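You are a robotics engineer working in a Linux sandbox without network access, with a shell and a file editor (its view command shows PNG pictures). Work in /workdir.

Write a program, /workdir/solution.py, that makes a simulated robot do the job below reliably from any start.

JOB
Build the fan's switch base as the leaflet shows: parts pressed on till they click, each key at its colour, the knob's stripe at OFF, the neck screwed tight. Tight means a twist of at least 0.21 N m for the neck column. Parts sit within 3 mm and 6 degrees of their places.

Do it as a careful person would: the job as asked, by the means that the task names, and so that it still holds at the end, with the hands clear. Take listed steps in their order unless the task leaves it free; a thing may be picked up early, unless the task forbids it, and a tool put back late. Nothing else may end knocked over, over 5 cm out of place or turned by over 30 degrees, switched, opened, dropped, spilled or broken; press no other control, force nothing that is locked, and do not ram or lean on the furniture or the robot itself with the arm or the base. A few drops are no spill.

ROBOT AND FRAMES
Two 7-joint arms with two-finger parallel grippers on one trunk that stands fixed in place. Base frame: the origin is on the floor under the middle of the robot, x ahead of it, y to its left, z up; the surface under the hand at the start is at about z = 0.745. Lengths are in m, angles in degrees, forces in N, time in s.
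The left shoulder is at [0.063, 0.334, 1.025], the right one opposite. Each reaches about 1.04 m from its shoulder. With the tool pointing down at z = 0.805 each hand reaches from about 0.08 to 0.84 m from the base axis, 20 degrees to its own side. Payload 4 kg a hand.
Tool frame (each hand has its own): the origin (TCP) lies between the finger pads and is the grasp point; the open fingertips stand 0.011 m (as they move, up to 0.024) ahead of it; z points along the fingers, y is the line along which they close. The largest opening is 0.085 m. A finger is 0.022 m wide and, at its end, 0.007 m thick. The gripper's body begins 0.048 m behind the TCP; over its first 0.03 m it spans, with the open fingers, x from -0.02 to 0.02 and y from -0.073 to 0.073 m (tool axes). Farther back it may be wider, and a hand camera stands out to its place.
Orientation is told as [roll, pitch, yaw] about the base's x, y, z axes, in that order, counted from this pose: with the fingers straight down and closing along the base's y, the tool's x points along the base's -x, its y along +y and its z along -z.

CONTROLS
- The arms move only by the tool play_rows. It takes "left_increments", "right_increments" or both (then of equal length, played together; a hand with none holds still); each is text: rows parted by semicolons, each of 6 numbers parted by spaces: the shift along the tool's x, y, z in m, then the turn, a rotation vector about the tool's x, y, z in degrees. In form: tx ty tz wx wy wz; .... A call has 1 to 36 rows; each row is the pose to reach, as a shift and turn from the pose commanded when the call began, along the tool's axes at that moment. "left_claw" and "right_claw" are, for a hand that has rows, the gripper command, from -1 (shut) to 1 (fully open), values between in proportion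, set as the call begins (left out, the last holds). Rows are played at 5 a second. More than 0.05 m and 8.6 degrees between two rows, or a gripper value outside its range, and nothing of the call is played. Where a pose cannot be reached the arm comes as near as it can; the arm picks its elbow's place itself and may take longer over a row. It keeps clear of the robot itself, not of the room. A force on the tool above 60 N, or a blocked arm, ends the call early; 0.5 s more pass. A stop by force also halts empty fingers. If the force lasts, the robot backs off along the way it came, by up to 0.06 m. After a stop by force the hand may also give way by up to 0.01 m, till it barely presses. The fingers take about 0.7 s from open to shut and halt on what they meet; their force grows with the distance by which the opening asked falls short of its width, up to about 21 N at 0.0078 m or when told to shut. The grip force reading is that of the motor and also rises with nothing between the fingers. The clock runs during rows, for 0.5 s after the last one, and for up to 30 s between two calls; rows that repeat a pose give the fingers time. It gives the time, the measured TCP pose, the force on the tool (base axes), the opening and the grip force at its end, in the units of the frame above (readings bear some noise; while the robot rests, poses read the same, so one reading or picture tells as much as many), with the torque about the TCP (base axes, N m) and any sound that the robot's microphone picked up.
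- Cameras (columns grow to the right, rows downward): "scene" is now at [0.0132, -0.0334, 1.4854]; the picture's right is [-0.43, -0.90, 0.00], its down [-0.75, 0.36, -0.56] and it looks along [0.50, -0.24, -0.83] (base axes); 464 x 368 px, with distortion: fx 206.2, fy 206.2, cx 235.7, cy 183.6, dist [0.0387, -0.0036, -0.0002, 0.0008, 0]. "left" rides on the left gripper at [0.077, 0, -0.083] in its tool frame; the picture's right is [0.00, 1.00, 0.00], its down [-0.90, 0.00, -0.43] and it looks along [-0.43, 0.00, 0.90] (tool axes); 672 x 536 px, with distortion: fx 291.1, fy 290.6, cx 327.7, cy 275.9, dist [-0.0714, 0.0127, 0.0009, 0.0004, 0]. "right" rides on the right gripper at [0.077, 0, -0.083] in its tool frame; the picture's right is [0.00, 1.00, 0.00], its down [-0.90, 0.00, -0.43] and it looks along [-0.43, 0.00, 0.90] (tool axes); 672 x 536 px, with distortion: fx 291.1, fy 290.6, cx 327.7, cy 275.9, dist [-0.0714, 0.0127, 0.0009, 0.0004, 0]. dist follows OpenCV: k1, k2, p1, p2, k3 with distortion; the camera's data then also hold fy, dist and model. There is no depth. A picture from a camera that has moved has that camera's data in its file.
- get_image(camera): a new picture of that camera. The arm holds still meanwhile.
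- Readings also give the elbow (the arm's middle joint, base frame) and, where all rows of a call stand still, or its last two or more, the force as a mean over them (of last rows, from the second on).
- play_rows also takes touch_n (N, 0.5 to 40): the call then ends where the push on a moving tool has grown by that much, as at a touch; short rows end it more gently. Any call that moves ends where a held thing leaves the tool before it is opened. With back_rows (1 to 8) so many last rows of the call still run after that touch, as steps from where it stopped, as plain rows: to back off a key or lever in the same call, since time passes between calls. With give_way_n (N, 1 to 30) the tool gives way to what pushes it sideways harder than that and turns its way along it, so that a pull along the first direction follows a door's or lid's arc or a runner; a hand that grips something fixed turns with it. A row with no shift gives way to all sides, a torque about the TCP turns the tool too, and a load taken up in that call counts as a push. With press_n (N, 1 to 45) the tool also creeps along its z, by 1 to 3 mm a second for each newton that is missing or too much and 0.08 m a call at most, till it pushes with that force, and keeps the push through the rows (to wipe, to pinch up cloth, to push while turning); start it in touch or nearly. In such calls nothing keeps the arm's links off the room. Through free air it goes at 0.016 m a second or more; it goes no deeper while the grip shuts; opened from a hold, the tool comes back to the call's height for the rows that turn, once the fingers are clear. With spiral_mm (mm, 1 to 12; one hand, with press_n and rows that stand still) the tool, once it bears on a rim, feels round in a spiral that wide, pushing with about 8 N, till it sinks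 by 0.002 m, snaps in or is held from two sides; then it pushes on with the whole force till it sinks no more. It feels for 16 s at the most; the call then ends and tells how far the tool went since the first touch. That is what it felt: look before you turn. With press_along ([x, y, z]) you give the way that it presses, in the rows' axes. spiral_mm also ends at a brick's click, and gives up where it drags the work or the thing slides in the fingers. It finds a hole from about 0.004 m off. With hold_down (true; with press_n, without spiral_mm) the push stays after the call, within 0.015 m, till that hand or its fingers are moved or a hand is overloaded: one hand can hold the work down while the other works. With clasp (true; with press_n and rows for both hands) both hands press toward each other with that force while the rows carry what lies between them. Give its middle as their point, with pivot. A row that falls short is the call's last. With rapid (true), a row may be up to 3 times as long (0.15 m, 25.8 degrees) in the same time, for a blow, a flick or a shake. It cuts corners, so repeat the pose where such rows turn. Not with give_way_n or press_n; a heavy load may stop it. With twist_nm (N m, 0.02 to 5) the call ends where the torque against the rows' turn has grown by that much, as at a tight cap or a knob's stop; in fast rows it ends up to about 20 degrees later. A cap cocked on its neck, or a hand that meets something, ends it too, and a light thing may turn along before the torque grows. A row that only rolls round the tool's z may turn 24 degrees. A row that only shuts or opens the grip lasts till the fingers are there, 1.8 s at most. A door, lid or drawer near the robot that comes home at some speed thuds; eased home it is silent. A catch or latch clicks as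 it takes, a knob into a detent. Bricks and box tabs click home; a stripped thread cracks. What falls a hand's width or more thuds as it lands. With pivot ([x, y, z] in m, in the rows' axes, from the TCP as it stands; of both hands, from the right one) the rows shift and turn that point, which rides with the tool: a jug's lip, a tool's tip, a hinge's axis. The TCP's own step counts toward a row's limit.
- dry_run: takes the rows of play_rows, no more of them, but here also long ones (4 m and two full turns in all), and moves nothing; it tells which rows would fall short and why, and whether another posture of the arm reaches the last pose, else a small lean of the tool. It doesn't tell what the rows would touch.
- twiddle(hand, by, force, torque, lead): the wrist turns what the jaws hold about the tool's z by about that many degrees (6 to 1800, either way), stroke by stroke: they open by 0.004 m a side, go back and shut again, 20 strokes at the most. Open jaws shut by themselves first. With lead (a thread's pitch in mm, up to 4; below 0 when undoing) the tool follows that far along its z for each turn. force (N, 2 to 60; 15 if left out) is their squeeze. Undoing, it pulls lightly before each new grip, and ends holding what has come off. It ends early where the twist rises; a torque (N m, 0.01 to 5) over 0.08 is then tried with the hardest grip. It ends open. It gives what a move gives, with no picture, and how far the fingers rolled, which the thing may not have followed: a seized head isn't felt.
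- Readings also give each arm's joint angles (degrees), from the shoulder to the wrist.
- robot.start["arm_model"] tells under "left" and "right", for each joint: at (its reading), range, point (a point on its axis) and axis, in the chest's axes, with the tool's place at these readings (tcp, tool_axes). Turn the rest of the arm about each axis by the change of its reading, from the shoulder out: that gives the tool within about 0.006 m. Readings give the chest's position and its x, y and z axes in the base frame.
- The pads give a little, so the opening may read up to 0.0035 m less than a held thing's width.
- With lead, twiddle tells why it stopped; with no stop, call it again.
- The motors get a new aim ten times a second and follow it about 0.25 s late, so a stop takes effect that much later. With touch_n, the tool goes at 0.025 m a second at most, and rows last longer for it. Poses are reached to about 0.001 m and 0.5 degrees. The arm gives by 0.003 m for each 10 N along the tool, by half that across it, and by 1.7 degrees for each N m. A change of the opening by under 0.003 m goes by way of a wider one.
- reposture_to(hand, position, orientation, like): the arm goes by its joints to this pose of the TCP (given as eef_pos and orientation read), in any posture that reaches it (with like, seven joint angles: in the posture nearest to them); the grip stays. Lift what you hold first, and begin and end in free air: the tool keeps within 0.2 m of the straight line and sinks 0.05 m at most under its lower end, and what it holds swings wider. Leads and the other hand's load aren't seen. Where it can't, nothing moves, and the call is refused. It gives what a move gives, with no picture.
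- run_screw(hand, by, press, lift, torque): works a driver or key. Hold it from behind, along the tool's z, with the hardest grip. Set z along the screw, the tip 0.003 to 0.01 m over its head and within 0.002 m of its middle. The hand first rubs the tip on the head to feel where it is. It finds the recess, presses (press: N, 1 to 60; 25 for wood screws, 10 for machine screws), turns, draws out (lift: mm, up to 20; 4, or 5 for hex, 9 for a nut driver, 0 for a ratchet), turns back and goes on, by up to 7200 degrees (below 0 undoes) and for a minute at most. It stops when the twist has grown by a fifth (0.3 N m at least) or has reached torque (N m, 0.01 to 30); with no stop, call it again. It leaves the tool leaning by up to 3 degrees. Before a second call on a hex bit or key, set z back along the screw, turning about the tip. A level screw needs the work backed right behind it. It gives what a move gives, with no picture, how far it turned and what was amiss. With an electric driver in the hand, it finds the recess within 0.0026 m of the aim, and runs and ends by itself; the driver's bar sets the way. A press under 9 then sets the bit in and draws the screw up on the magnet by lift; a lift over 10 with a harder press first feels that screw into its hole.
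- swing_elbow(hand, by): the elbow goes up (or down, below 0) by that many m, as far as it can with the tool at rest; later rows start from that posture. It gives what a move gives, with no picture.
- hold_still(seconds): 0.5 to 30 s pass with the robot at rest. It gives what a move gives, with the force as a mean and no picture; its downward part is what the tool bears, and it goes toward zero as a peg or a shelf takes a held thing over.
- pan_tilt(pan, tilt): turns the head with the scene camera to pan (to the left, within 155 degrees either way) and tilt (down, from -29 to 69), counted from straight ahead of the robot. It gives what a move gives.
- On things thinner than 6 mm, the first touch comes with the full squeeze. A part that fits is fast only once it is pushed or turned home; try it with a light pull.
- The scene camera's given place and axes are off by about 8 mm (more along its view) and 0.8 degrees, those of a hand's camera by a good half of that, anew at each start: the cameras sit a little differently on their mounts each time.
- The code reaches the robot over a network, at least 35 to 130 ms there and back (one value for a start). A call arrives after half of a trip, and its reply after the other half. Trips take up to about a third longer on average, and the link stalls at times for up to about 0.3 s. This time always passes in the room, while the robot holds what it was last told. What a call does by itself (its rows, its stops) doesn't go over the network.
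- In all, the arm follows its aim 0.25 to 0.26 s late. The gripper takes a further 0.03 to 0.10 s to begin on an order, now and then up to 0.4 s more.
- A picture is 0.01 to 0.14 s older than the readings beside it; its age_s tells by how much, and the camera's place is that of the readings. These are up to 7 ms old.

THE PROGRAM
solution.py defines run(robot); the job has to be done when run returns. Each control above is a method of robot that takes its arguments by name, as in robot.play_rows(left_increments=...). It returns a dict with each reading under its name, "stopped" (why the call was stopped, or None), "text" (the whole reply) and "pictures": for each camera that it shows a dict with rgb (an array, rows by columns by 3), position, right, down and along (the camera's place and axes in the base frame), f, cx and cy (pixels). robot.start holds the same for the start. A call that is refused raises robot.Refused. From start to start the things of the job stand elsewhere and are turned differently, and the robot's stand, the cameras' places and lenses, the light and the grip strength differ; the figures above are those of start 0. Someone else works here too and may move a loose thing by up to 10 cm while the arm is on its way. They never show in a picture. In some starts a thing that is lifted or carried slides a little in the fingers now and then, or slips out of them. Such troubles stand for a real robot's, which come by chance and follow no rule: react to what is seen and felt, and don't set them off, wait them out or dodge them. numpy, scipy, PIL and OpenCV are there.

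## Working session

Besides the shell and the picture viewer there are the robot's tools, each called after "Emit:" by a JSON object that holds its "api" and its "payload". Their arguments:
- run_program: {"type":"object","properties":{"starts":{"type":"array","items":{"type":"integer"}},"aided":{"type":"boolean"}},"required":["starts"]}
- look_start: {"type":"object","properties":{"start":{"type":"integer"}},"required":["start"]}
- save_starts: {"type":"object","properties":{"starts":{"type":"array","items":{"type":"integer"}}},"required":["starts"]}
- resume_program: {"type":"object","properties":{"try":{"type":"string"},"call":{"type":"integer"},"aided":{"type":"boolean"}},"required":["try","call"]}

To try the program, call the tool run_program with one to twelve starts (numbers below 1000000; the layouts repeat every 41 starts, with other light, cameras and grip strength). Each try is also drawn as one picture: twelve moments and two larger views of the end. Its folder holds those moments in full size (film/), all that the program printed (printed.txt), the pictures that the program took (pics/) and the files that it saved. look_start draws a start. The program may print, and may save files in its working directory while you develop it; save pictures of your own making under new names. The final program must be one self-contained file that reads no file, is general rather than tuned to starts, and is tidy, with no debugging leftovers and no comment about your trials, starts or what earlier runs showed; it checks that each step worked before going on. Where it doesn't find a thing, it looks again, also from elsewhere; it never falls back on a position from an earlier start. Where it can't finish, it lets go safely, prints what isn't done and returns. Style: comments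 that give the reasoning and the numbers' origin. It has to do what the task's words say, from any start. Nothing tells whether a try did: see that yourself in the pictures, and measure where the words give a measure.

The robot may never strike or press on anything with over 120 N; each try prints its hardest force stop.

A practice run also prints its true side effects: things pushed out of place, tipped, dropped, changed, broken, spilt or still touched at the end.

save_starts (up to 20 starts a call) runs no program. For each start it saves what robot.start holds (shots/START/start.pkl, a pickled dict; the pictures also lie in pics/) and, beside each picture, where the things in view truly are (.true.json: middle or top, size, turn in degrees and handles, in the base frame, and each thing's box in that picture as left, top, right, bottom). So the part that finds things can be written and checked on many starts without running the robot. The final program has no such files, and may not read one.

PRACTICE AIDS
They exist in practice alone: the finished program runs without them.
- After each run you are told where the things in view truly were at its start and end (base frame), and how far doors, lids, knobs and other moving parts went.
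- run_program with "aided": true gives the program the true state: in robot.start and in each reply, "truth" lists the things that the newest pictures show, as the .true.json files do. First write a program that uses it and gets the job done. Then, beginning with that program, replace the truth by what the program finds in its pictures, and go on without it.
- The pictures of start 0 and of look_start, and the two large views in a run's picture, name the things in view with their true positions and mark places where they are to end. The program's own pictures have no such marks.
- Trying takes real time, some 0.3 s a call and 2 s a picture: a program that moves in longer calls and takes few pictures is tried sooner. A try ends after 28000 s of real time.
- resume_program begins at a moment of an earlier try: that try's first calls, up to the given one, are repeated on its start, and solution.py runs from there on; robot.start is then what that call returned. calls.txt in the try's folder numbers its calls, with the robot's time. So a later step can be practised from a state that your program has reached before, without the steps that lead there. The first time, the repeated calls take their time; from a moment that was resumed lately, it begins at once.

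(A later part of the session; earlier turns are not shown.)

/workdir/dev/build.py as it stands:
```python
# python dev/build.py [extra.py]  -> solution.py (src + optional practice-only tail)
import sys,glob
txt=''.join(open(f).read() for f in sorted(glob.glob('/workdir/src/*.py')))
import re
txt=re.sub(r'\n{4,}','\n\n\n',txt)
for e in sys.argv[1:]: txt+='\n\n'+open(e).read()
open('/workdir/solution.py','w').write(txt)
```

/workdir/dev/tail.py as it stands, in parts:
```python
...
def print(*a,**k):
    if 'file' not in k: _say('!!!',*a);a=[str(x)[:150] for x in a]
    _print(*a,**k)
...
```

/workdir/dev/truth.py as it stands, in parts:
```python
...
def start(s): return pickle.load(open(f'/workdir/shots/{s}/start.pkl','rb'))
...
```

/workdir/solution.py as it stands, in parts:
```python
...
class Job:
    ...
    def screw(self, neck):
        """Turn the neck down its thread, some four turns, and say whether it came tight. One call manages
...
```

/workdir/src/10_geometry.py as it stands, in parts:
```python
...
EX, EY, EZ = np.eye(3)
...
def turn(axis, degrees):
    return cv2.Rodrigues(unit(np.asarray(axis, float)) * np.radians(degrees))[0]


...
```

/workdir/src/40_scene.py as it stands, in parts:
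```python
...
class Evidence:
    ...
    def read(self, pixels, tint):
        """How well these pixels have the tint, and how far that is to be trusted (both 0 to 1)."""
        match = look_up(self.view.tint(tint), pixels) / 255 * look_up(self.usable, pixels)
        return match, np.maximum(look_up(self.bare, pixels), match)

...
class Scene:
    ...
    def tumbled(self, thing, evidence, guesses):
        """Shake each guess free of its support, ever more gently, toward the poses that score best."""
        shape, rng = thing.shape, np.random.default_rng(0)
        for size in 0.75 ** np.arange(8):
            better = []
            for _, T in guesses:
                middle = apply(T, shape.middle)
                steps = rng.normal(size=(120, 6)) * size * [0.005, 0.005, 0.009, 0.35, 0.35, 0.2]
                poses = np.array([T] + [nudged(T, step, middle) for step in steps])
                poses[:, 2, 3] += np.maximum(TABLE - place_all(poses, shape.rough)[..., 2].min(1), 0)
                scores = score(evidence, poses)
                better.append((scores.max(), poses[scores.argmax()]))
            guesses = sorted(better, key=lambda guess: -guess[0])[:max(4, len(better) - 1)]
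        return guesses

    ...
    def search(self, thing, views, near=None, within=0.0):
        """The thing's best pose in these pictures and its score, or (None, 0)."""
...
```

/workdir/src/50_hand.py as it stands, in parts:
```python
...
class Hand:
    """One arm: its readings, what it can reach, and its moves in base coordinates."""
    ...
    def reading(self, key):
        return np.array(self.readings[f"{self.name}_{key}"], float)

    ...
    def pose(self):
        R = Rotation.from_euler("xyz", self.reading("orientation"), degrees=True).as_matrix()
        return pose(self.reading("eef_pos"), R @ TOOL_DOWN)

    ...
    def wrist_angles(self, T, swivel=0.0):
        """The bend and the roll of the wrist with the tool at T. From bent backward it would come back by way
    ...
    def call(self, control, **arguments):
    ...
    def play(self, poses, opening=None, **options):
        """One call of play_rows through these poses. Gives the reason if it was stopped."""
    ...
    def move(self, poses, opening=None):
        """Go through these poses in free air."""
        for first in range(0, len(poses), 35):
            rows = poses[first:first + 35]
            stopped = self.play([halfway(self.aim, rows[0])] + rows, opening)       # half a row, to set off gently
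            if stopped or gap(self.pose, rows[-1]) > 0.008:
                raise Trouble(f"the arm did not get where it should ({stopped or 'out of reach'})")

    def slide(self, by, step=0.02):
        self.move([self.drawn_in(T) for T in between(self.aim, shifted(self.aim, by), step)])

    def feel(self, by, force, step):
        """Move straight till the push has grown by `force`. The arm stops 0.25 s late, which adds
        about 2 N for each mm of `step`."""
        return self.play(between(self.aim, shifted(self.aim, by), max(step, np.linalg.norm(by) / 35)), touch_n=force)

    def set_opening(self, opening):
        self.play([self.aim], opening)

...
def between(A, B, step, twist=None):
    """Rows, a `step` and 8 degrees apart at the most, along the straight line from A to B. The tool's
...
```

View /workdir/dev/v.png

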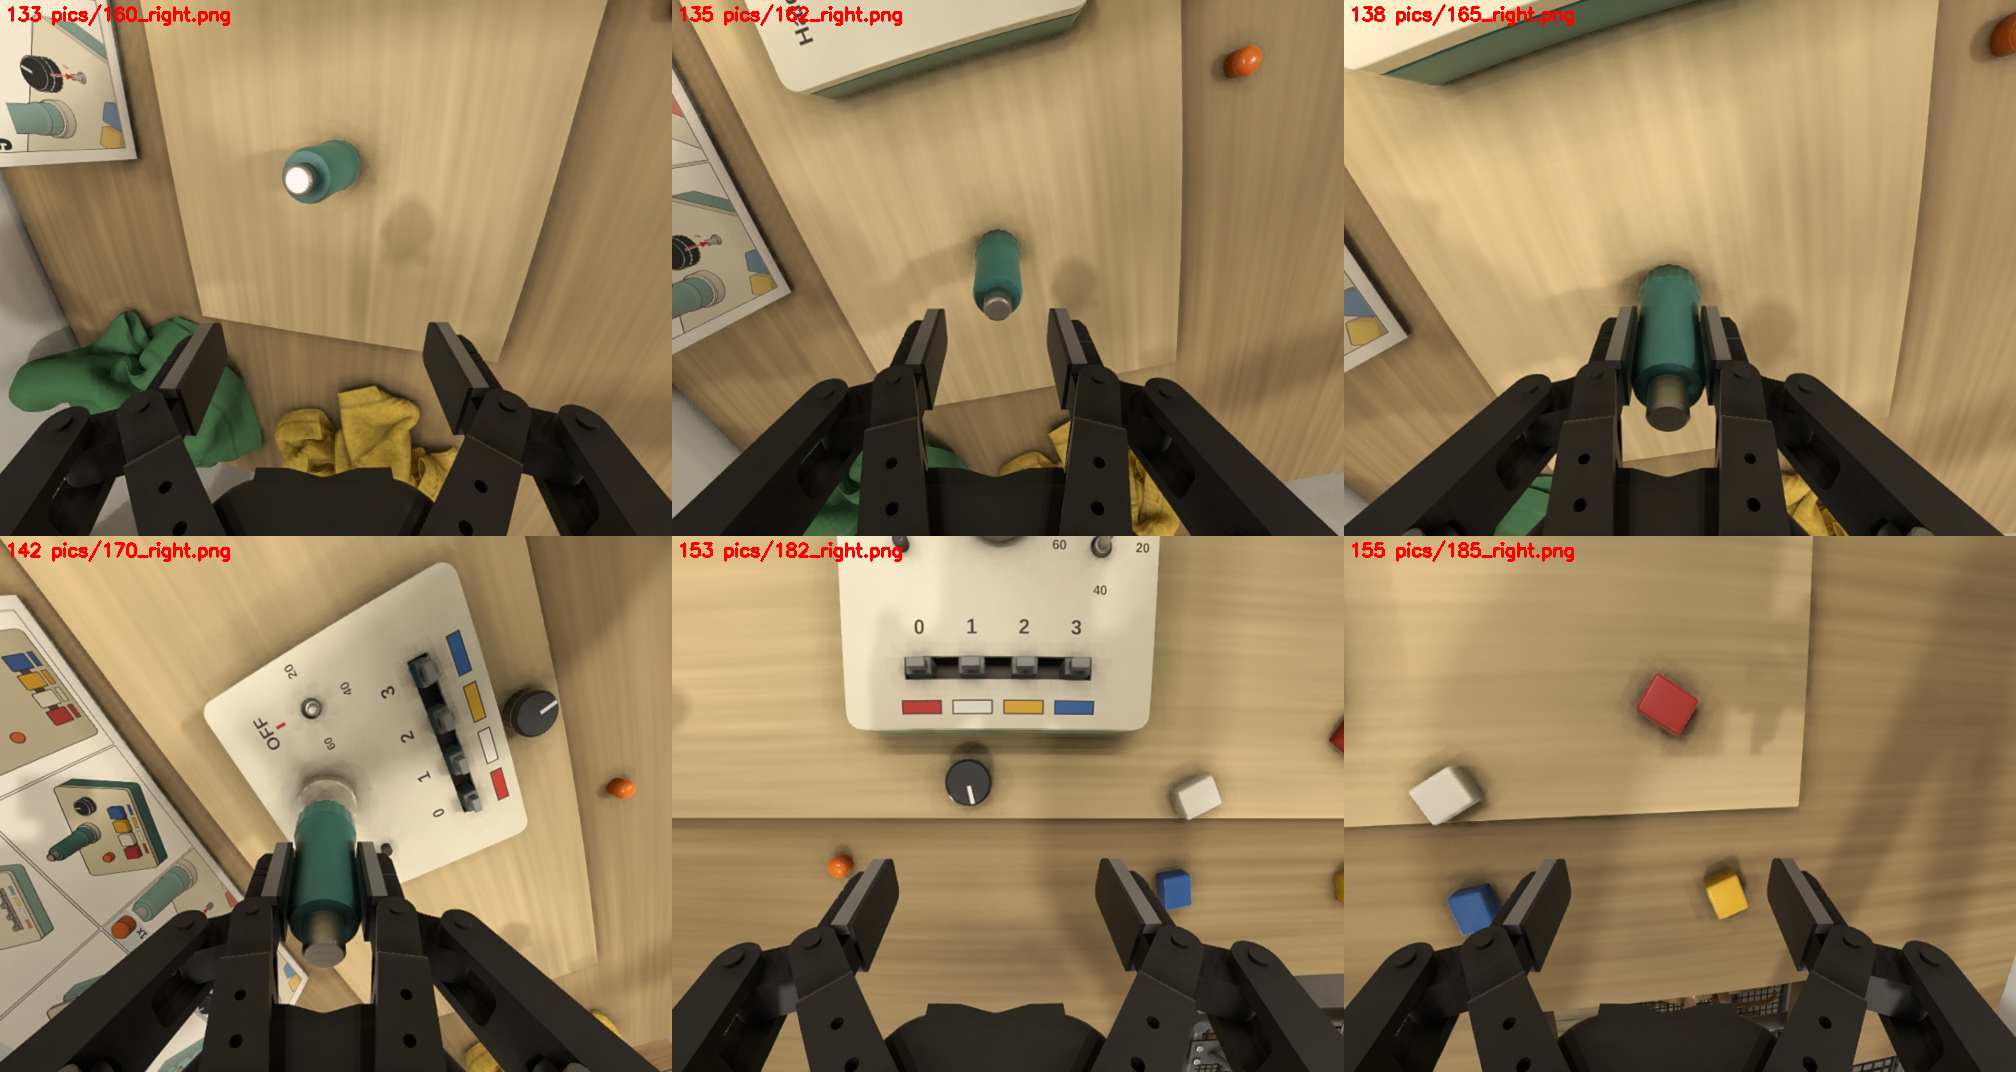

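```bash
cd /workdir; cat > dev/n1.py <<'E'
import numpy as np
def show(tag,r):
    print(tag,{k[6:] if k.startswith('right') else k:(np.round(v,4).tolist() if not isinstance(v,(str,type(None))) else v) for k,v in r.items() if k in('right_eef_pos','right_orientation','right_force','right_ft_torque','right_width','stopped','heard','fingers rolled')})
def run(robot):
    show('start',robot.start);print(robot.start.get('text','')[:400])
    r=robot.get_image(camera='right');show('pic',r)
    for t in r.get('truth',[]):
        if t['name'] in('neck column','desk fan foot','top panel'): print(t['name'],t['centre'],t.get('tilt'),t['yaw'])
    r=robot.twiddle(hand='right',by=1700,force=30,torque=0.28,lead=1.5);show('tw',r);print(r['text'][:600])
    r=robot.get_image(camera='right')
    for t in r.get('truth',[]):
        if t['name'] in('neck column','desk fan foot','top panel'): print(t['name'],t['centre'],t.get('tilt'),t['yaw'])
E
cp dev/n1.py solution.py; grep -h -A9 " -- seat" runs/041_start140/steps.txt | grep -B8 -A1 "sink" | tail -12 | cut -c1-220; grep -h -B1 -A3 " -- finish" runs/04[01]_*/steps.txt | grep -B2 -A2 "\-\- screw" | grep "sink\|twidd" | cut -c1-260 | head -50
```

```text
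164   348  -- finish
--
286   671  -- seat
287   673   play_ x11  p=[ 682.7 -279.   861.9] F=[0.1 1.2 0.4] w=16.2 q6,7=71,117 sw=19 rk=0.30  
288   676   play_ x9 {'touch_n': 3} p=[ 681.1 -278.   836.7] F=[-0.4 -0.3  0.2] w=16.2 q6,7=67,116 sw=19 rk=0.30  
289   676   picture 80
289   676    hold ok=True n=23 moved [0. 0. 0.] [0. 0. 0.] at [ 681.2 -278.1  816.5] yaw -179.9 tilt 0
289   676    foot share 0.54 at [ 661.4 -328.9  821.5] yaw -90.0 tilt 0
290   678   play_ x4 {'touch_n': 2.5} p=[ 681.4 -276.5  831.4] F=[-1.   0.2  0.6] w=16.2 q6,7=67,116 sw=19 rk=0.30  
291   680   play_ x9 {'touch_n': 2.5} p=[ 681.8 -277.   822.3] F=[ 0.6 -0.8 -0.7] w=16.2 q6,7=66,116 sw=19 rk=0.30 TOUCH row 7  {'heard': 'snap'}
291   680    sink True off [ 0.5 -0.2  1.6]
291   680    push 1 sprung False
175   354    sink True off [0.3 0.2 5.6]
176   415   twidd x1 {'by': 1700, 'force': 30, 'torque': 0.28, 'lead': 1.5} p=[ 651.  -282.6  865.3] F=[ 0.4 -0.6  0.4] w=44.6 q6,7=71,-162 sw=-32 rk=0.26  {'fingers rolled': 800.0}
177   481   twidd x1 {'by': 900.0, 'force': 30, 'torque': 0.28, 'lead': 1.5} p=[ 651.5 -282.6  863.4] F=[-0.2  0.  -0.2] w=44.6 q6,7=66,-51 sw=-8 rk=0.26 the twist at the wrist rose to the torque asked for {'fingers rolled': 630.0}
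160   330    sink True off [1.3 0.1 6.1]
161   390   twidd x1 {'by': 1700, 'force': 30, 'torque': 0.28, 'lead': 1.5} p=[ 751.7 -279.7  864.4] F=[ 0.  -0.2  0.3] w=44.8 q6,7=87,-155 sw=-21 rk=0.26  {'fingers rolled': 740.0}
162   460   twidd x1 {'by': 960.0, 'force': 30, 'torque': 0.28, 'lead': 1.5} p=[ 751.7 -279.7  861.8] F=[0.3 0.5 0.2] w=44.8 q6,7=85,-90 sw=-11 rk=0.26 the twist at the wrist rose to the torque asked for {'fingers rolled': 682.0}
143   275    sink True off [ 0.1 -0.8  6.1]
144   336   twidd x1 {'by': 1700, 'force': 30, 'torque': 0.28, 'lead': 1.5} p=[ 703.5 -279.7  865.5] F=[0.  0.  0.8] w=44.5 q6,7=77,-160 sw=-29 rk=0.26  {'fingers rolled': 770.0}
145   404   twidd x1 {'by': 930.0, 'force': 30, 'torque': 0.28, 'lead': 1.5} p=[ 703.  -279.4  864.9] F=[0.  1.  0.2] w=44.5 q6,7=73,-71 sw=-11 rk=0.26 the twist at the wrist rose to the torque asked for {'fingers rolled': 681.0}
165   326    sink True off [-0.1 -0.7  6.1]
166   386   twidd x1 {'by': 1700, 'force': 30, 'torque': 0.28, 'lead': 1.5} p=[ 753.8 -280.   865.6] F=[ 0.3 -0.3  0.3] w=44.4 q6,7=85,-158 sw=-21 rk=0.26  {'fingers rolled': 760.0}
167   453   twidd x1 {'by': 940.0, 'force': 30, 'torque': 0.28, 'lead': 1.5} p=[ 753.4 -280.   864.9] F=[ 0.5  0.3 -0.6] w=44.4 q6,7=84,-74 sw=-9 rk=0.26 the twist at the wrist rose to the torque asked for {'fingers rolled': 681.0}
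184   339    sink True off [0.2 0.6 6.1]
185   399   twidd x1 {'by': 1700, 'force': 30, 'torque': 0.28, 'lead': 1.5} p=[ 752.9 -280.8  866.8] F=[ 0.  -0.5  0.4] w=44.4 q6,7=88,-157 sw=-19 rk=0.26  {'fingers rolled': 740.0}
186   467   twidd x1 {'by': 960.0, 'force': 30, 'torque': 0.28, 'lead': 1.5} p=[ 753.5 -280.7  866.4] F=[0.2 0.6 0.6] w=44.4 q6,7=86,-93 sw=-11 rk=0.26 the twist at the wrist rose to the torque asked for {'fingers rolled': 681.0}
171   316    sink True off [0.6 0.2 6. ]
172   376   twidd x1 {'by': 1700, 'force': 30, 'torque': 0.28, 'lead': 1.5} p=[ 753.2 -280.   866.3] F=[ 0.1 -0.2 -0.7] w=44.9 q6,7=87,-154 sw=-18 rk=0.26  {'fingers rolled': 760.0}
173   444   twidd x1 {'by': 940.0, 'force': 30, 'torque': 0.28, 'lead': 1.5} p=[ 753.4 -280.4  864.3] F=[0.3 0.6 0.5] w=44.9 q6,7=85,-70 sw=-7 rk=0.26 the twist at the wrist rose to the torque asked for {'fingers rolled': 681.0}
157   299    sink True off [-0.3  0.3  6.8]
158   364   twidd x1 {'by': 1700, 'force': 30, 'torque': 0.28, 'lead': 1.5} p=[ 753.7 -379.6  865.2] F=[0.3 0.1 0. ] w=44.5 q6,7=85,-153 sw=-16 rk=0.36  {'fingers rolled': 960.0}
159   418   twidd x1 {'by': 740.0, 'force': 30, 'torque': 0.28, 'lead': 1.5} p=[ 753.4 -380.1  864.6] F=[ 0.1 -0.9 -0.1] w=44.5 q6,7=84,-54 sw=-4 rk=0.35 the twist at the wrist rose to the torque asked for {'fingers rolled': 476.0}
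225   435    sink True off [0.5 0.2 5.5]
226   495   twidd x1 {'by': 1700, 'force': 30, 'torque': 0.28, 'lead': 1.5} p=[ 652.3 -281.7  866. ] F=[ 0.3 -0.1  0.3] w=44.1 q6,7=70,-164 sw=-31 rk=0.26  {'fingers rolled': 790.0}
227   563   twidd x1 {'by': 910.0, 'force': 30, 'torque': 0.28, 'lead': 1.5} p=[ 651.2 -281.9  863.9] F=[-0.2 -0.4 -1.4] w=44.1 q6,7=62,-61 sw=-10 rk=0.26 the twist at the wrist rose to the torque asked for {'fingers rolled': 655.0}
171   343    sink True off [-0.1 -0.8  7.8]
172   405   twidd x1 {'by': 1700, 'force': 30, 'torque': 0.28, 'lead': 1.5} p=[ 700.5 -279.8  872.6] F=[1.1 0.  0.8] w=43.9 q6,7=72,-157 sw=-26 rk=0.26  {'fingers rolled': 750.0}
173   475   twidd x1 {'by': 950.0, 'force': 30, 'torque': 0.28, 'lead': 1.5} p=[ 702.4 -280.5  873.7] F=[-0.5  0.6  0.6] w=43.7 q6,7=70,-84 sw=-13 rk=0.26 the twist at the wrist rose to the torque asked for {'fingers rolled': 682.0}
174   336    sink True off [ 0.1 -0.1  5.7]
175   397   twidd x1 {'by': 1700, 'force': 30, 'torque': 0.28, 'lead': 1.5} p=[ 752.9 -279.9  863.9] F=[ 0.6 -0.7  0.1] w=44.9 q6,7=87,-158 sw=-20 rk=0.26  {'fingers rolled': 760.0}
176   464   twidd x1 {'by': 940.0, 'force': 30, 'torque': 0.28, 'lead': 1.5} p=[ 753.  -279.4  862. ] F=[-0.7  0.1 -0.1] w=44.9 q6,7=86,-74 sw=-7 rk=0.26 the twist at the wrist rose to the torque asked for {'fingers rolled': 682.0}
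192   388    sink True off [-0.9  1.2  6.1]
193   454   twidd x1 {'by': 1700, 'force': 30, 'torque': 0.28, 'lead': 1.5} p=[ 652.1 -282.9  866.5] F=[-0.1  0.8  0.3] w=44.7 q6,7=70,-166 sw=-33 rk=0.26  {'fingers rolled': 970.0}
194   507   twidd x1 {'by': 730.0, 'force': 30, 'torque': 0.28, 'lead': 1.5} p=[ 651.6 -282.3  865.3] F=[ 0.2 -0.3 -0.4] w=44.7 q6,7=67,-64 sw=-11 rk=0.26 the twist at the wrist rose to the torque asked for {'fingers rolled': 475.0}
162   323    sink True off [0.3 0.1 6. ]
163   388   twidd x1 {'by': 1700, 'force': 30, 'torque': 0.28, 'lead': 1.5} p=[ 751.2 -280.2  865.1] F=[-0.3  0.7  0.4] w=44.7 q6,7=87,-157 sw=-23 rk=0.26  {'fingers rolled': 960.0}
164   440   twidd x1 {'by': 740.0, 'force': 30, 'torque': 0.28, 'lead': 1.5} p=[ 751.1 -279.8  863.9] F=[ 0.2 -0.4  0.3] w=44.6 q6,7=86,-54 sw=-6 rk=0.26 the twist at the wrist rose to the torque asked for {'fingers rolled': 476.0}
164   348    sink True off [0.2 0.3 6. ]
165   414   twidd x1 {'by': 1700, 'force': 30, 'torque': 0.28, 'lead': 1.5} p=[ 702.  -330.3  864.5] F=[ 0.1 -0.7  0.1] w=44.8 q6,7=77,-164 sw=-30 rk=0.31  {'fingers rolled': 990.0}
166   467   twidd x1 {'by': 710.0, 'force': 30, 'torque': 0.28, 'lead': 1.5} p=[ 702.3 -330.   863.1] F=[-0.1  0.  -0.7] w=44.8 q6,7=72,-41 sw=-6 rk=0.31 the twist at the wrist rose to the torque asked for {'fingers rolled': 440.0}
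159   299    sink True off [-1.6  1.5  6.3]
160   365   twidd x1 {'by': 1700, 'force': 30, 'torque': 0.28, 'lead': 1.5} p=[ 702.7 -279.1  867.5] F=[-0.7  0.  -0.1] w=44.4 q6,7=74,-163 sw=-30 rk=0.26  {'fingers rolled': 980.0}
161   418   twidd x1 {'by': 720.0, 'force': 30, 'torque': 0.28, 'lead': 1.5} p=[ 701.9 -278.6  866.9] F=[ 0.1  0.1 -0.4] w=44.4 q6,7=69,-66 sw=-10 rk=0.26 the twist at the wrist rose to the torque asked for {'fingers rolled': 476.0}
182   354    sink True off [0.1 0.1 6.2]
183   419   twidd x1 {'by': 1700, 'force': 30, 'torque': 0.28, 'lead': 1.5} p=[ 753.8 -279.6  865.5] F=[-0.3 -0.6  0.2] w=44.9 q6,7=87,-155 sw=-18 rk=0.26  {'fingers rolled': 970.0}
184   472   twidd x1 {'by': 730.0, 'force': 30, 'torque': 0.28, 'lead': 1.5} p=[ 753.6 -280.   864.7] F=[-0.3 -0.8  0.1] w=44.9 q6,7=86,-44 sw=-3 rk=0.26 the twist at the wrist rose to the torque asked for {'fingers rolled': 475.0}
155   320    sink True off [-0.   0.4  7.3]
156   380   twidd x1 {'by': 1700, 'force': 30, 'torque': 0.28, 'lead': 1.5} p=[ 751.9 -280.8  865.6] F=[-0.5 -0.5  0.6] w=44.5 q6,7=85,-155 sw=-21 rk=0.26  {'fingers rolled': 730.0}
157   440   twidd x1 {'by': 970.0, 'force': 30, 'torque': 0.28, 'lead': 1.5} p=[ 753.  -281.2  864.5] F=[0.4 0.8 0.2] w=44.5 q6,7=86,-155 sw=-20 rk=0.26  {'fingers rolled': 720.0}
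160   322    sink True off [0.4 0.1 5.9]
161   388   twidd x1 {'by': 1700, 'force': 30, 'torque': 0.28, 'lead': 1.5} p=[ 652.9 -280.   864.5] F=[0.4 0.5 0.5] w=44.3 q6,7=72,-167 sw=-33 rk=0.26  {'fingers rolled': 980.0}grep: warning: stray \ before -
```

Emit:
{"api": "resume_program", "payload": {"try": "042_start167", "call": 144, "aided": true}}

```text
start 167: the program ran to its end; ended at 282 s after 3 calls; force stops 0; side effects: none; picture: runs/043_start167/film.png
truly, at the start (base frame, m): iron ballast weight middle [0.751, -0.12, 0.765], turned -80.0 degrees; top panel middle [0.711, -0.495, 0.764], turned -90.0 degrees; capacitor middle [0.702, 0.134, 0.757], turned -177.0 degrees; key switch block middle [0.552, -0.066, 0.774], turned -83.0 degrees; clockwork timer middle [0.602, 0.073, 0.774], turned -76.0 degrees; neck column middle [0.726, -0.043, 0.796], turned 85.0 degrees; speed key middle [0.587, -0.55, 0.761], turned 148.0 degrees; speed key middle [0.541, -0.424, 0.761], turned 28.0 degrees; speed key middle [0.462, -0.59, 0.752], turned 111.0 degrees; speed key middle [0.464, -0.423, 0.752], turned -80.0 degrees; timer knob middle [0.551, -0.26, 0.762], turned 102.0 degrees; lamp lens middle [0.484, -0.155, 0.752], turned 6.0 degrees; desk fan foot middle [0.663, -0.28, 0.785], turned -90.0 degrees; switch parts board middle [0.663, -0.28, 0.749], turned -90.0 degrees
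truly, at the end (base frame, m): iron ballast weight middle [0.689, -0.234, 0.775], turned -90.0 degrees; top panel middle [0.663, -0.28, 0.794], turned -90.0 degrees; capacitor middle [0.661, -0.28, 0.777], turned 90.0 degrees; key switch block middle [0.621, -0.28, 0.785], turned -90.0 degrees; clockwork timer middle [0.683, -0.332, 0.786], turned -90.0 degrees; neck column middle [0.763, -0.28, 0.79], turned 146.0 degrees; speed key middle [0.587, -0.55, 0.761], turned 148.0 degrees; speed key middle [0.541, -0.424, 0.761], turned 28.0 degrees; speed key middle [0.464, -0.423, 0.752], turned -80.0 degrees; timer knob middle [0.551, -0.26, 0.762], turned 102.0 degrees; lamp lens middle [0.484, -0.155, 0.752], turned 6.0 degrees; desk fan foot middle [0.663, -0.28, 0.785], turned -90.0 degrees; switch parts board middle [0.663, -0.28, 0.749], turned -90.0 degrees; switch base leaflet middle [0.927, -0.288, 0.878], turned -93.0 degrees
start {'stopped': "stopped in row 6 (right hand): the force on the tool changed by as much as was asked; the commanded pose now lies on the row's line, as far along as the tool got", 'eef_pos': [0.7028, -0.2805, 0.8678], 'orientation': [0.1, 0.4, 61.7], 'force': [-1.7, -1.3, -6.0], 'ft_torque': [-0.07, -0.07, -0.02], 'width': 0.03}
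clock: 263.1
left_eef_pos: [0.3005, 0.4201, 1.1001]
left_orientation: [0.2, 0.1, 80.1]
left_force: [-0.2, 0.2, 0.3]
left_ft_torque: [0.02, -0.01, 0.0]
left_width: 0.0856
left_grasp_force: 0.0
left_joint angles: [23.8, -10.9, 36.0, 104.3, 6.4, 84.8, 111.1]
left_elbow: [-0.0067, 0.367, 1.4376]
right_eef_pos: [0.7028, -0.2805, 0.8678]
right_orientation: [0.1, 0.4, 61.7]
right_force: [-1.7, -1.3, -6.0
pic {'stopped': None}
top panel [0.664, -0.28, 0.794] 0 -90.0
neck column [0.703, -0.28, 0.853] 0 73.0
desk fan foot [0.663, -0.28, 0.785] 0 -90.0
tw {'stopped': 'the grip shut on nothing', 'eef_pos': [0.7078, -0.2844, 0.8695], 'orientation': [-0.2, -0.9, -168.3], 'force': [0.0, 0.7, 0.0], 'ft_torque': [-0.03, 0.01, 0.01], 'width': 0.0001, 'fingers rolled': 50.0}
clock: 282.1
left_eef_pos: [0.3004, 0.4202, 1.1001]
left_orientation: [0.2, 0.1, 80.1]
left_force: [0.4, 0.1, 0.3]
left_mean force: [-0.11, 0.06, 0.12]
left_ft_torque: [0.01, -0.02, -0.01]
left_width: 0.0856
left_grasp_force: 0.1
left_joint angles: [23.8, -10.9, 36.0, 104.3, 6.4, 84.8, 111.1]
left_elbow: [-0.0067, 0.367, 1.4376]
right_eef_pos: [0.7078, -0.2844, 0.8695]
right_orientation: [-0.2, -0.9, -168.3]
right_force: [0.0, 0.7, 0.0]
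right_mean force: [0.14, -0.18, 0.17]
right_ft_torque: [-0.03, 0.01, 0.01]
right_width: 0.0001
right_grasp_force: 35.3
right_joint angles: [5.0, 56.2, 3.0, 48.
top panel [0.663, -0.28, 0.794] 0 -90.0
neck column [0.763, -0.28, 0.79] 141 146.0
desk fan foot [0.663, -0.28, 0.785] 0 -90.0
```

```bash
cd /workdir; cp dev/bak/solution_042.py solution.py
ls runs/043_start167 runs/043_start167/film; cat runs/043_start167/printed.txt | tail -5 | cut -c1-400
```

```text
runs/043_start167:
calls.txt
film
film.png
pics
printed.txt
solution.py

runs/043_start167/film:
00_0s.png
01_22s.png
02_35s.png
03_64s.png
04_86s.png
05_104s.png
06_120s.png
07_144s.png
08_176s.png
09_217s.png
10_245s.png
11_282s.png
right_grasp_force: 35.3
right_joint angles: [5.0, 56.2, 3.0, 48.
top panel [0.663, -0.28, 0.794] 0 -90.0
neck column [0.763, -0.28, 0.79] 141 146.0
desk fan foot [0.663, -0.28, 0.785] 0 -90.0
```

View /workdir/runs/043_start167/film.png

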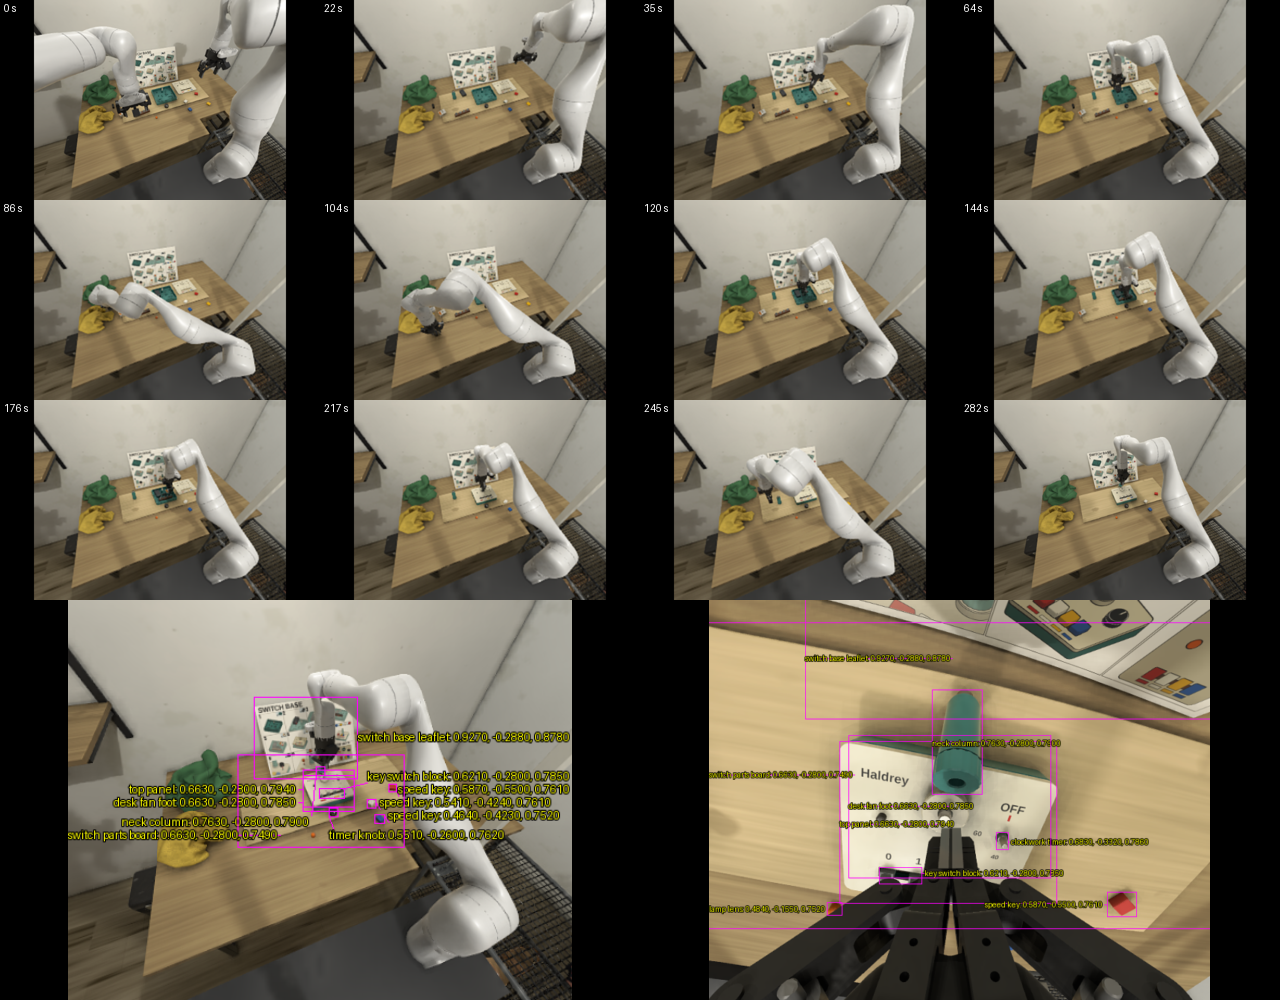

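```bash
cd /workdir; grep -h -B1 "twidd x1 {'by': 1700" runs/0[34]*/steps.txt 2>/dev/null | grep -c twidd; python - <<'E'
import glob,re
for f in sorted(glob.glob('/workdir/runs/0[34]*/steps.txt')):
    L=open(f).read().split('\n')
    for i,l in enumerate(L):
        if "twidd x1 {'by': 1700" in l and '-- screw' in L[i-1]:
            prev=[x for x in L[i-8:i] if 'play_' in x][-1]
            tot=[float(re.search(r"rolled': ([-\d.]+)",x)[1]) for x in L[i:i+6] if 'twidd' in x]
            p0=[float(v) for v in re.search(r'p=\[(.*?)\]',prev)[1].split()];p1=[float(v) for v in re.search(r'p=\[(.*?)\]',l)[1].split()]
            print(f.split('/')[-2],re.search(r'F=\[.*?\]',prev)[0],re.search(r'q6,7=\S+',prev)[0],tot,sum(tot),[round(b-a,1) for a,b in zip(p0,p1)])
E
```

```text
50
030_start46 F=[-0.2 -0.7  0.1] q6,7=87,-125 [750.0, 682.0] 1432.0 [0.9, 0.7, -2.6]
030_start52 F=[ 2.8  1.4 -1.7] q6,7=68,-100 [790.0, 656.0] 1446.0 [-0.7, 0.7, -2.2]
030_start71 F=[1.1 1.  0. ] q6,7=85,84 [970.0, 476.0] 1446.0 [-0.9, -1.0, -3.5]
032_start51 F=[-0.1 -0.9  0.5] q6,7=87,-126 [750.0, 682.0] 1432.0 [0.3, -0.2, -2.1]
032_start55 F=[ 1.   0.  -0.4] q6,7=86,-136 [740.0, 682.0] 1422.0 [0.4, 0.7, -3.2]
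032_start57 F=[-0.5  0.4  0.6] q6,7=66,59 [970.0, 476.0] 1446.0 [-0.2, -0.5, -2.8]
032_start61 F=[-1.4 -3.   4.5] q6,7=86,93 [980.0, 450.0] 1430.0 [1.6, -0.7, -2.9]
032_start62 F=[-1.4  0.2  1. ] q6,7=86,-131 [750.0, 682.0] 1432.0 [-0.7, 1.0, -1.5]
032_start69 F=[ 0.4 -1.1  0.7] q6,7=86,-96 [780.0, 656.0] 1436.0 [0.4, 1.2, -3.0]
037_start100 F=[0.1 0.7 0.6] q6,7=87,-124 [750.0, 681.0] 1431.0 [-0.2, -0.4, -3.0]
037_start104 F=[-0.1 -0.1 -0.9] q6,7=74,80 [980.0, 450.0] 1430.0 [0.0, -0.1, -3.4]
037_start113 F=[-2.7  0.6 -0.3] q6,7=75,82 [980.0, 450.0] 1430.0 [-0.1, -0.7, -3.4]
037_start122 F=[-0.5  0.4  0.4] q6,7=86,57 [940.0, 501.0] 1441.0 [-0.3, -0.4, -3.7]
037_start88 F=[0.3 0.  0.9] q6,7=86,71 [960.0, 476.0] 1436.0 [-0.1, -0.5, -4.3]
039_start105 F=[-0.5 -0.6 -0.3] q6,7=87,-116 [760.0, 682.0] 1442.0 [0.4, 0.1, -3.1]
039_start107 F=[ 0.1 -0.7  0.5] q6,7=74,110 [1010.0, 440.0] 1450.0 [-0.5, 0.7, -4.0]
039_start109 F=[-1.6 -0.5  0.6] q6,7=88,-111 [770.0, 672.0] 1442.0 [-0.5, -0.9, -3.1]
039_start114 F=[-2.4 -0.4  0.5] q6,7=85,94 [980.0, 450.0] 1430.0 [1.0, -0.4, -2.0]
039_start115 F=[0.8 0.2 0. ] q6,7=67,-130 [760.0, 682.0] 1442.0 [0.0, 0.0, -2.8]
039_start118 F=[ 1.   0.6 -0.1] q6,7=86,123 [1010.0, 440.0] 1450.0 [-0.1, 0.4, -3.5]
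039_start120 F=[0.3 1.2 0.5] q6,7=69,-120 [770.0, 656.0] 1426.0 [-0.1, 0.0, -2.3]
039_start124 F=[ 0.3 -0.2 -0.1] q6,7=73,-126 [760.0, 666.0] 1426.0 [0.3, 0.0, -3.0]
039_start89 F=[-0.2 -1.3 -0.4] q6,7=69,-127 [760.0, 681.0] 1441.0 [0.0, -0.5, -2.3]
039_start90 F=[-0.2  0.1 -0.2] q6,7=85,-92 [790.0, 655.0] 1445.0 [0.0, 1.0, -3.1]
039_start94 F=[-0.2 -0.2  0. ] q6,7=85,62 [950.0, 492.0] 1442.0 [0.0, 0.1, -3.9]
039_start97 F=[0.4 0.5 0.9] q6,7=66,125 [1030.0, 399.0] 1429.0 [0.4, -1.2, -4.0]
040_start123 F=[ 1.1 -0.3  0.1] q6,7=68,-88 [800.0, 630.0] 1430.0 [-0.3, -0.4, -2.2]
040_start125 F=[0.5 1.6 0.1] q6,7=87,-134 [740.0, 682.0] 1422.0 [0.5, 0.5, -2.4]
040_start126 F=[-0.4  0.3  0.2] q6,7=77,-111 [770.0, 681.0] 1451.0 [0.1, -0.3, -2.6]
040_start127 F=[-0.3 -0.8  1.4] q6,7=87,-119 [760.0, 681.0] 1441.0 [0.4, -0.4, -2.6]
040_start128 F=[0.5 0.5 0.5] q6,7=87,-136 [740.0, 681.0] 1421.0 [-0.1, -0.2, -2.1]
040_start132 F=[ 0.2 -1.8 -0.5] q6,7=86,-115 [760.0, 681.0] 1441.0 [0.4, 0.4, -2.6]
040_start133 F=[0.3 0.  0.3] q6,7=86,76 [960.0, 476.0] 1436.0 [0.7, 0.5, -3.6]
040_start134 F=[ 3.5 -0.1 -1.3] q6,7=67,-102 [790.0, 655.0] 1445.0 [0.4, -0.2, -1.5]
040_start136 F=[ 0.2 -1.5  0.3] q6,7=70,-132 [750.0, 682.0] 1432.0 [-1.4, 0.8, 1.0]
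040_start137 F=[ 1.2 -0.4  0.6] q6,7=87,-118 [760.0, 682.0] 1442.0 [-0.5, -0.6, -2.9]
040_start139 F=[ 1.6 -0.2  6.8] q6,7=64,57 [970.0, 475.0] 1445.0 [0.6, -1.5, -1.8]
040_start155 F=[-0.7  0.   1. ] q6,7=85,78 [960.0, 476.0] 1436.0 [0.0, 0.1, -3.6]
041_start140 F=[ 2.5  0.2 -0.6] q6,7=74,83 [990.0, 440.0] 1430.0 [-0.2, -2.7, -3.2]
041_start142 F=[0.5 0.3 0.4] q6,7=70,77 [980.0, 476.0] 1456.0 [1.2, -0.5, -1.1]
041_start143 F=[ 1.1  0.5 -1. ] q6,7=86,86 [970.0, 475.0] 1445.0 [0.8, -0.3, -3.5]
041_start144 F=[ 0.3  0.3 -0.2] q6,7=86,-144 [730.0, 720.0, 1.0] 1451.0 [0.5, 0.2, -2.8]
041_start147 F=[0.3 0.4 0.5] q6,7=66,67 [980.0, 465.0] 1445.0 [-0.2, -0.5, -3.6]
041_start149 F=[-3.1 -0.5  2.6] q6,7=65,64 [970.0, 476.0] 1446.0 [0.3, 0.2, -3.9]
041_start151 F=[-0.1  0.3  0.4] q6,7=86,-124 [750.0, 681.0] 1431.0 [-0.1, 0.0, -2.8]
041_start152 F=[ 0.  -0.2  0.3] q6,7=69,-93 [800.0, 630.0] 1430.0 [0.1, -0.1, -2.1]
041_start153 F=[0.4 0.3 0.1] q6,7=85,68 [950.0, 475.0] 1425.0 [0.2, 0.5, -3.7]
041_start157 F=[-0.5  0.4 -0.1] q6,7=68,-116 [770.0, 681.0] 1451.0 [-0.3, -0.2, -1.3]
041_start158 F=[0.6 1.3 5.6] q6,7=65,67 [980.0, 450.0] 1430.0 [0.5, 0.6, -2.9]
041_start160 F=[-1.   1.   5.6] q6,7=65,55 [970.0, 476.0] 1446.0 [0.3, -0.1, -2.3]
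```

```bash
cd /workdir; cat dev/state.py; cat dev/drops.py; cat > dev/n2.py <<'E'
_run0=run
def run(robot):
    hand=Hand(robot,'right',dict(robot.start))
    def neck():
        r=robot.get_image(camera='right')
        return [(t['centre'],t.get('tilt'),t['yaw']) for t in r['truth'] if t['name']=='neck column']
    print('q7',hand.reading('joint angles')[6],'roll',hand.wrist_angles(hand.pose)[1],neck())
    home=hand.pose
    hand.slide(0.012*EZ,0.003)
    A=hand.aim;hand.move(between(A,A@pose(R=turn(EZ,-230)),0.01,-230))
    top=pose(home[:3,3]+0.012*EZ,hand.aim[:3,:3]);hand.move([top,top])
    print(hand.feel(-0.02*EZ,2.5,0.001),hand.pose[:3,3],hand.reading('force'),'q7',hand.reading('joint angles')[6],neck())
    for k in range(8):
        A=hand.aim;hand.play(between(A,A@pose(R=turn(EZ,15)),0.01,15));B=hand.aim
        s=hand.feel(0.004*EZ,2,0.0005)
        print(15*(k+1),'held' if s else 'free',np.round(hand.pose[:3,3],4),hand.reading('force'),neck())
        if s: break
        hand.play(between(hand.aim,B,0.001));
        if k<7:
            # a whole fresh attempt with a longer turn
            A=hand.aim;hand.feel(-0.002*EZ,1.5,0.0005)
            A=hand.aim;hand.play(between(A,A@pose(R=turn(EZ,-15)),0.01,-15)) if False else None
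E
sed -i 's/turn(EZ,15)),0.01,15)/turn(EZ,[20,35,50,65,80,100,0,0][k])),0.01,[20,35,50,65,80,100,0,0][k])/; s/print(15\*(k+1)/print([20,35,50,65,80,100,0,0][k]/; s/range(8)/range(5)/' dev/n2.py; python dev/build.py dev/n2.py
```

```text
# python state.py RUN CALL [extra tails]: builds solution.py that goes on from that call (must be where an assemble begins, or give a tail with its own _rest(job))
import sys,pickle,base64,zlib,subprocess
from replay import *
run,call=sys.argv[1],int(sys.argv[2]);F=[]
def hook(g):
    ad=g['Lookout'].add_to_foot
    def add(s,p,seat): F.append((p.name,seat));ad(s,p,seat)
    g['Lookout'].add_to_foot=add
import os
cache=f'/tmp/state_{run}_{call}.pkl'
if not os.path.exists(cache):
    g,j,loc=replay(run,call,own=True,hook=hook);h=j.hand;S=j.scene
    st=dict(T={t.name:t.T for t in S.things},fitted=F,scene={k:getattr(S,k) for k in ('board','cloth','bench','beyond')},hand={k:getattr(h,k) for k in ('mount_error','wood','aim')},
        seats={k.name:k.seat for k in j.keys},readings={k:v for k,v in h.readings.items() if k not in('truth','pictures')},start={k:v for k,v in h.robot.start.items() if k not in ('truth','pictures')},call=call)
    pickle.dump(st,open(cache,'wb'))
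st=pickle.load(open(cache,'rb'));print([f[0] for f in st['fitted']])
open('/tmp/resume_tail.py','w').write(f'''
import base64,zlib
_ST=_pk.loads(zlib.decompress(base64.b64decode({base64.b64encode(zlib.compress(pickle.dumps(st)))!r})))
_init=Job.__init__
def _restore(j,robot):
    robot.start=_ST['start'];_init(j,robot);j.hand.readings.update(_ST['readings']);P={{t.name:t for t in j.scene.things}};_S['n']=_ST['call']
    for k,v in _ST['scene'].items(): setattr(j.scene,k,v)
    for k,v in _ST['hand'].items(): setattr(j.hand,k,v)
    for k,v in _ST['T'].items(): P[k].T=v
    j.hand.rack=RACK+j.scene.board[:3,3]*[1,1,0]
    for k,v in _ST['seats'].items(): P[k].seat=v
    for k,seat in _ST['fitted']: j.lookout.add_to_foot(P[k],seat);j.to_do.remove(P[k])
Job.__init__=_restore
Job.build=lambda j:_rest(j)
''')
subprocess.run(['python','/workdir/dev/build.py','/workdir/dev/tail.py','/tmp/resume_tail.py']+sys.argv[3:],cwd='/workdir')
# practice only: the first time a part is carried to the foot, it is dropped somewhere over it
_SEED=7
_rng=np.random.default_rng(_SEED);_done=set();_seat=Job.seat
def _drop_seat(j,part,grasp):
    h=j.hand
    if part.name not in _done and part.name not in _SKIP:
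        _done.add(part.name);off=np.r_[_rng.normal(size=2)*_SIG,0];off[0]=-abs(off[0])
        T=shifted(j.foot.T@grasp.seat@inv(h.held_at),off+EZ*(part.catch+0.01));room=Room(j.scene,part)
        while room.free(T,h.width+0.012,part,h.held_at)<0.018: T=shifted(T,0.004*EZ)
        j.go(T);_say('DROP',part.name,off*1000);w=h.width
        h.play([h.aim]*3,min(w+0.012,OPEN));h.play([h.aim],0.0) if False else None
        h.load.T,h.load=h.pose@h.held_at,None
        raise Trouble('dropped on purpose')
    return _seat(j,part,grasp)
Job.seat=_drop_seat;_SKIP=();_SIG=0.022
```

Emit:
{"api": "resume_program", "payload": {"try": "042_start167", "call": 144, "aided": true}}

```text
start 167: the program ran to its end; ended at 278 s after 9 calls; force stops 0; side effects: switch neck is still touched; picture: runs/044_start167/film.png
truly, at the start (base frame, m): iron ballast weight middle [0.751, -0.12, 0.765], turned -80.0 degrees; top panel middle [0.711, -0.495, 0.764], turned -90.0 degrees; capacitor middle [0.702, 0.134, 0.757], turned -177.0 degrees; key switch block middle [0.552, -0.066, 0.774], turned -83.0 degrees; clockwork timer middle [0.602, 0.073, 0.774], turned -76.0 degrees; neck column middle [0.726, -0.043, 0.796], turned 85.0 degrees; speed key middle [0.587, -0.55, 0.761], turned 148.0 degrees; speed key middle [0.541, -0.424, 0.761], turned 28.0 degrees; speed key middle [0.462, -0.59, 0.752], turned 111.0 degrees; speed key middle [0.464, -0.423, 0.752], turned -80.0 degrees; timer knob middle [0.551, -0.26, 0.762], turned 102.0 degrees; lamp lens middle [0.484, -0.155, 0.752], turned 6.0 degrees; desk fan foot middle [0.663, -0.28, 0.785], turned -90.0 degrees; switch parts board middle [0.663, -0.28, 0.749], turned -90.0 degrees
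truly, at the end (base frame, m): top panel middle [0.664, -0.28, 0.794], turned -90.0 degrees; key switch block middle [0.621, -0.28, 0.785], turned -90.0 degrees; neck column middle [0.703, -0.28, 0.853], turned -77.0 degrees; speed key middle [0.587, -0.55, 0.761], turned 148.0 degrees; speed key middle [0.541, -0.424, 0.761], turned 28.0 degrees; speed key middle [0.464, -0.423, 0.752], turned -80.0 degrees; timer knob middle [0.551, -0.26, 0.762], turned 102.0 degrees; lamp lens middle [0.484, -0.155, 0.752], turned 6.0 degrees; desk fan foot middle [0.663, -0.28, 0.785], turned -90.0 degrees; switch parts board middle [0.663, -0.28, 0.749], turned -90.0 degrees; switch base leaflet middle [0.927, -0.288, 0.878], turned -93.0 degrees
q7 -109.7 roll 155.35955985235876 [([0.703, -0.28, 0.853], 0, 73.0)]
stopped in row 15 (right hand): the force on the tool changed by as much as was asked; the commanded pose now lies on the row's line, as far along as the tool got [ 0.7032 -0.2796  0.8678] [0.7 0.8 0.3] q7 99.8 [([0.703, -0.28, 0.853], 0, -57.0)]
20 held [ 0.7034 -0.2796  0.8677] [-0.3  2.1  0.8] [([0.703, -0.28, 0.853], 0, -77.0)]
```

```bash
cd /workdir; cat > dev/n3.py <<'E'
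def run(robot):
    hand=Hand(robot,'right',dict(robot.start))
    def neck(tag,r=None):
        p=robot.get_image(camera='right')
        print(tag,r and (r['stopped'],r.get('fingers rolled'),r['clock']),np.round(hand.pose[:3,3],4),hand.reading('orientation'),hand.reading('force'),'w',hand.width,'q',hand.reading('joint angles'),[(t['centre'],t.get('tilt'),t['yaw']) for t in p['truth'] if t['name']=='neck column'])
    neck('still',hand.call('hold_still',seconds=0.6))
    for by in (50,100,200):
        neck(by,hand.call('twiddle',hand='right',by=by,force=30,torque=0.28,lead=1.5))
    hand.aim=hand.pose;hand.set_opening(0);s=hand.feel(0.006*EZ,5,0.001);print(s);neck('pulled')
E
python dev/build.py dev/n3.py
```

```text
(no output)
```

Emit:
{"api": "resume_program", "payload": {"try": "042_start167", "call": 144, "aided": true}}

```text
start 167: the program ran to its end; ended at 313 s after 11 calls; force stops 0; side effects: switch neck is still touched; picture: runs/045_start167/film.png
truly, at the start (base frame, m): iron ballast weight middle [0.751, -0.12, 0.765], turned -80.0 degrees; top panel middle [0.711, -0.495, 0.764], turned -90.0 degrees; capacitor middle [0.702, 0.134, 0.757], turned -177.0 degrees; key switch block middle [0.552, -0.066, 0.774], turned -83.0 degrees; clockwork timer middle [0.602, 0.073, 0.774], turned -76.0 degrees; neck column middle [0.726, -0.043, 0.796], turned 85.0 degrees; speed key middle [0.587, -0.55, 0.761], turned 148.0 degrees; speed key middle [0.541, -0.424, 0.761], turned 28.0 degrees; speed key middle [0.462, -0.59, 0.752], turned 111.0 degrees; speed key middle [0.464, -0.423, 0.752], turned -80.0 degrees; timer knob middle [0.551, -0.26, 0.762], turned 102.0 degrees; lamp lens middle [0.484, -0.155, 0.752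], turned 6.0 degrees; desk fan foot middle [0.663, -0.28, 0.785], turned -90.0 degrees; switch parts board middle [0.663, -0.28, 0.749], turned -90.0 degrees
truly, at the end (base frame, m): top panel middle [0.664, -0.28, 0.794], turned -90.0 degrees; key switch block middle [0.621, -0.28, 0.785], turned -90.0 degrees; clockwork timer middle [0.683, -0.332, 0.786], turned -90.0 degrees; neck column middle [0.703, -0.28, 0.852], turned 82.0 degrees; speed key middle [0.541, -0.424, 0.761], turned 28.0 degrees; speed key middle [0.464, -0.423, 0.752], turned -80.0 degrees; timer knob middle [0.551, -0.26, 0.762], turned 102.0 degrees; desk fan foot middle [0.663, -0.28, 0.785], turned -90.0 degrees; switch parts board middle [0.663, -0.28, 0.749], turned -90.0 degrees; switch base leaflet middle [0.927, -0.288, 0.878], turned -93.0 degrees
still (None, None, 264.3) [ 0.7037 -0.2802  0.8713] [ 0.   0.3 61.7] [ 0.3 -0.5  0.8] w 0.03 q [  15.8   56.6   30.8   51.8  -25.7   77.2 -109.8] [([0.704, -0.28, 0.856], 0, 73.0)]
50 (None, 50.0, 269.8) [ 0.7033 -0.28    0.8714] [-0.1  0.2 11.6] [-0.4  0.3  0.4] w 0.0444 q [  18.    57.6   37.3   52.1  -31.3   78.6 -157.3] [([0.703, -0.28, 0.853], 0, 23.0)]
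100 (None, 100.0, 291.2) [ 0.7036 -0.2797  0.8711] [ 0.3  0.2 31.1] [-0.6  0.8  0.3] w 0.0444 q [  16.2   56.9   32.3   51.8  -27.5   77.7 -139.5] [([0.703, -0.28, 0.853], 0, -78.0)]
200 (None, 200.0, 310.7) [ 0.7029 -0.2801  0.8707] [ 0.   0.2 11. ] [ 0.  -1.3 -1.5] w 0.044 q [  17.5   57.2   35.7   52.4  -30.    78.  -158.4] [([0.703, -0.28, 0.852], 0, 82.0)]
stopped in row 4 (right hand): the force on the tool changed by as much as was asked; the commanded pose now lies on the row's line, as far along as the tool got
pulled None [ 0.7029 -0.2801  0.8708] [ 0.   0.2 11. ] [-0.2  0.   0. ] w 0.0294 q [  17.5   57.2   35.7   52.3  -30.    78.  -158.4] [([0.703, -0.28, 0.852], 0, 82.0)]
```

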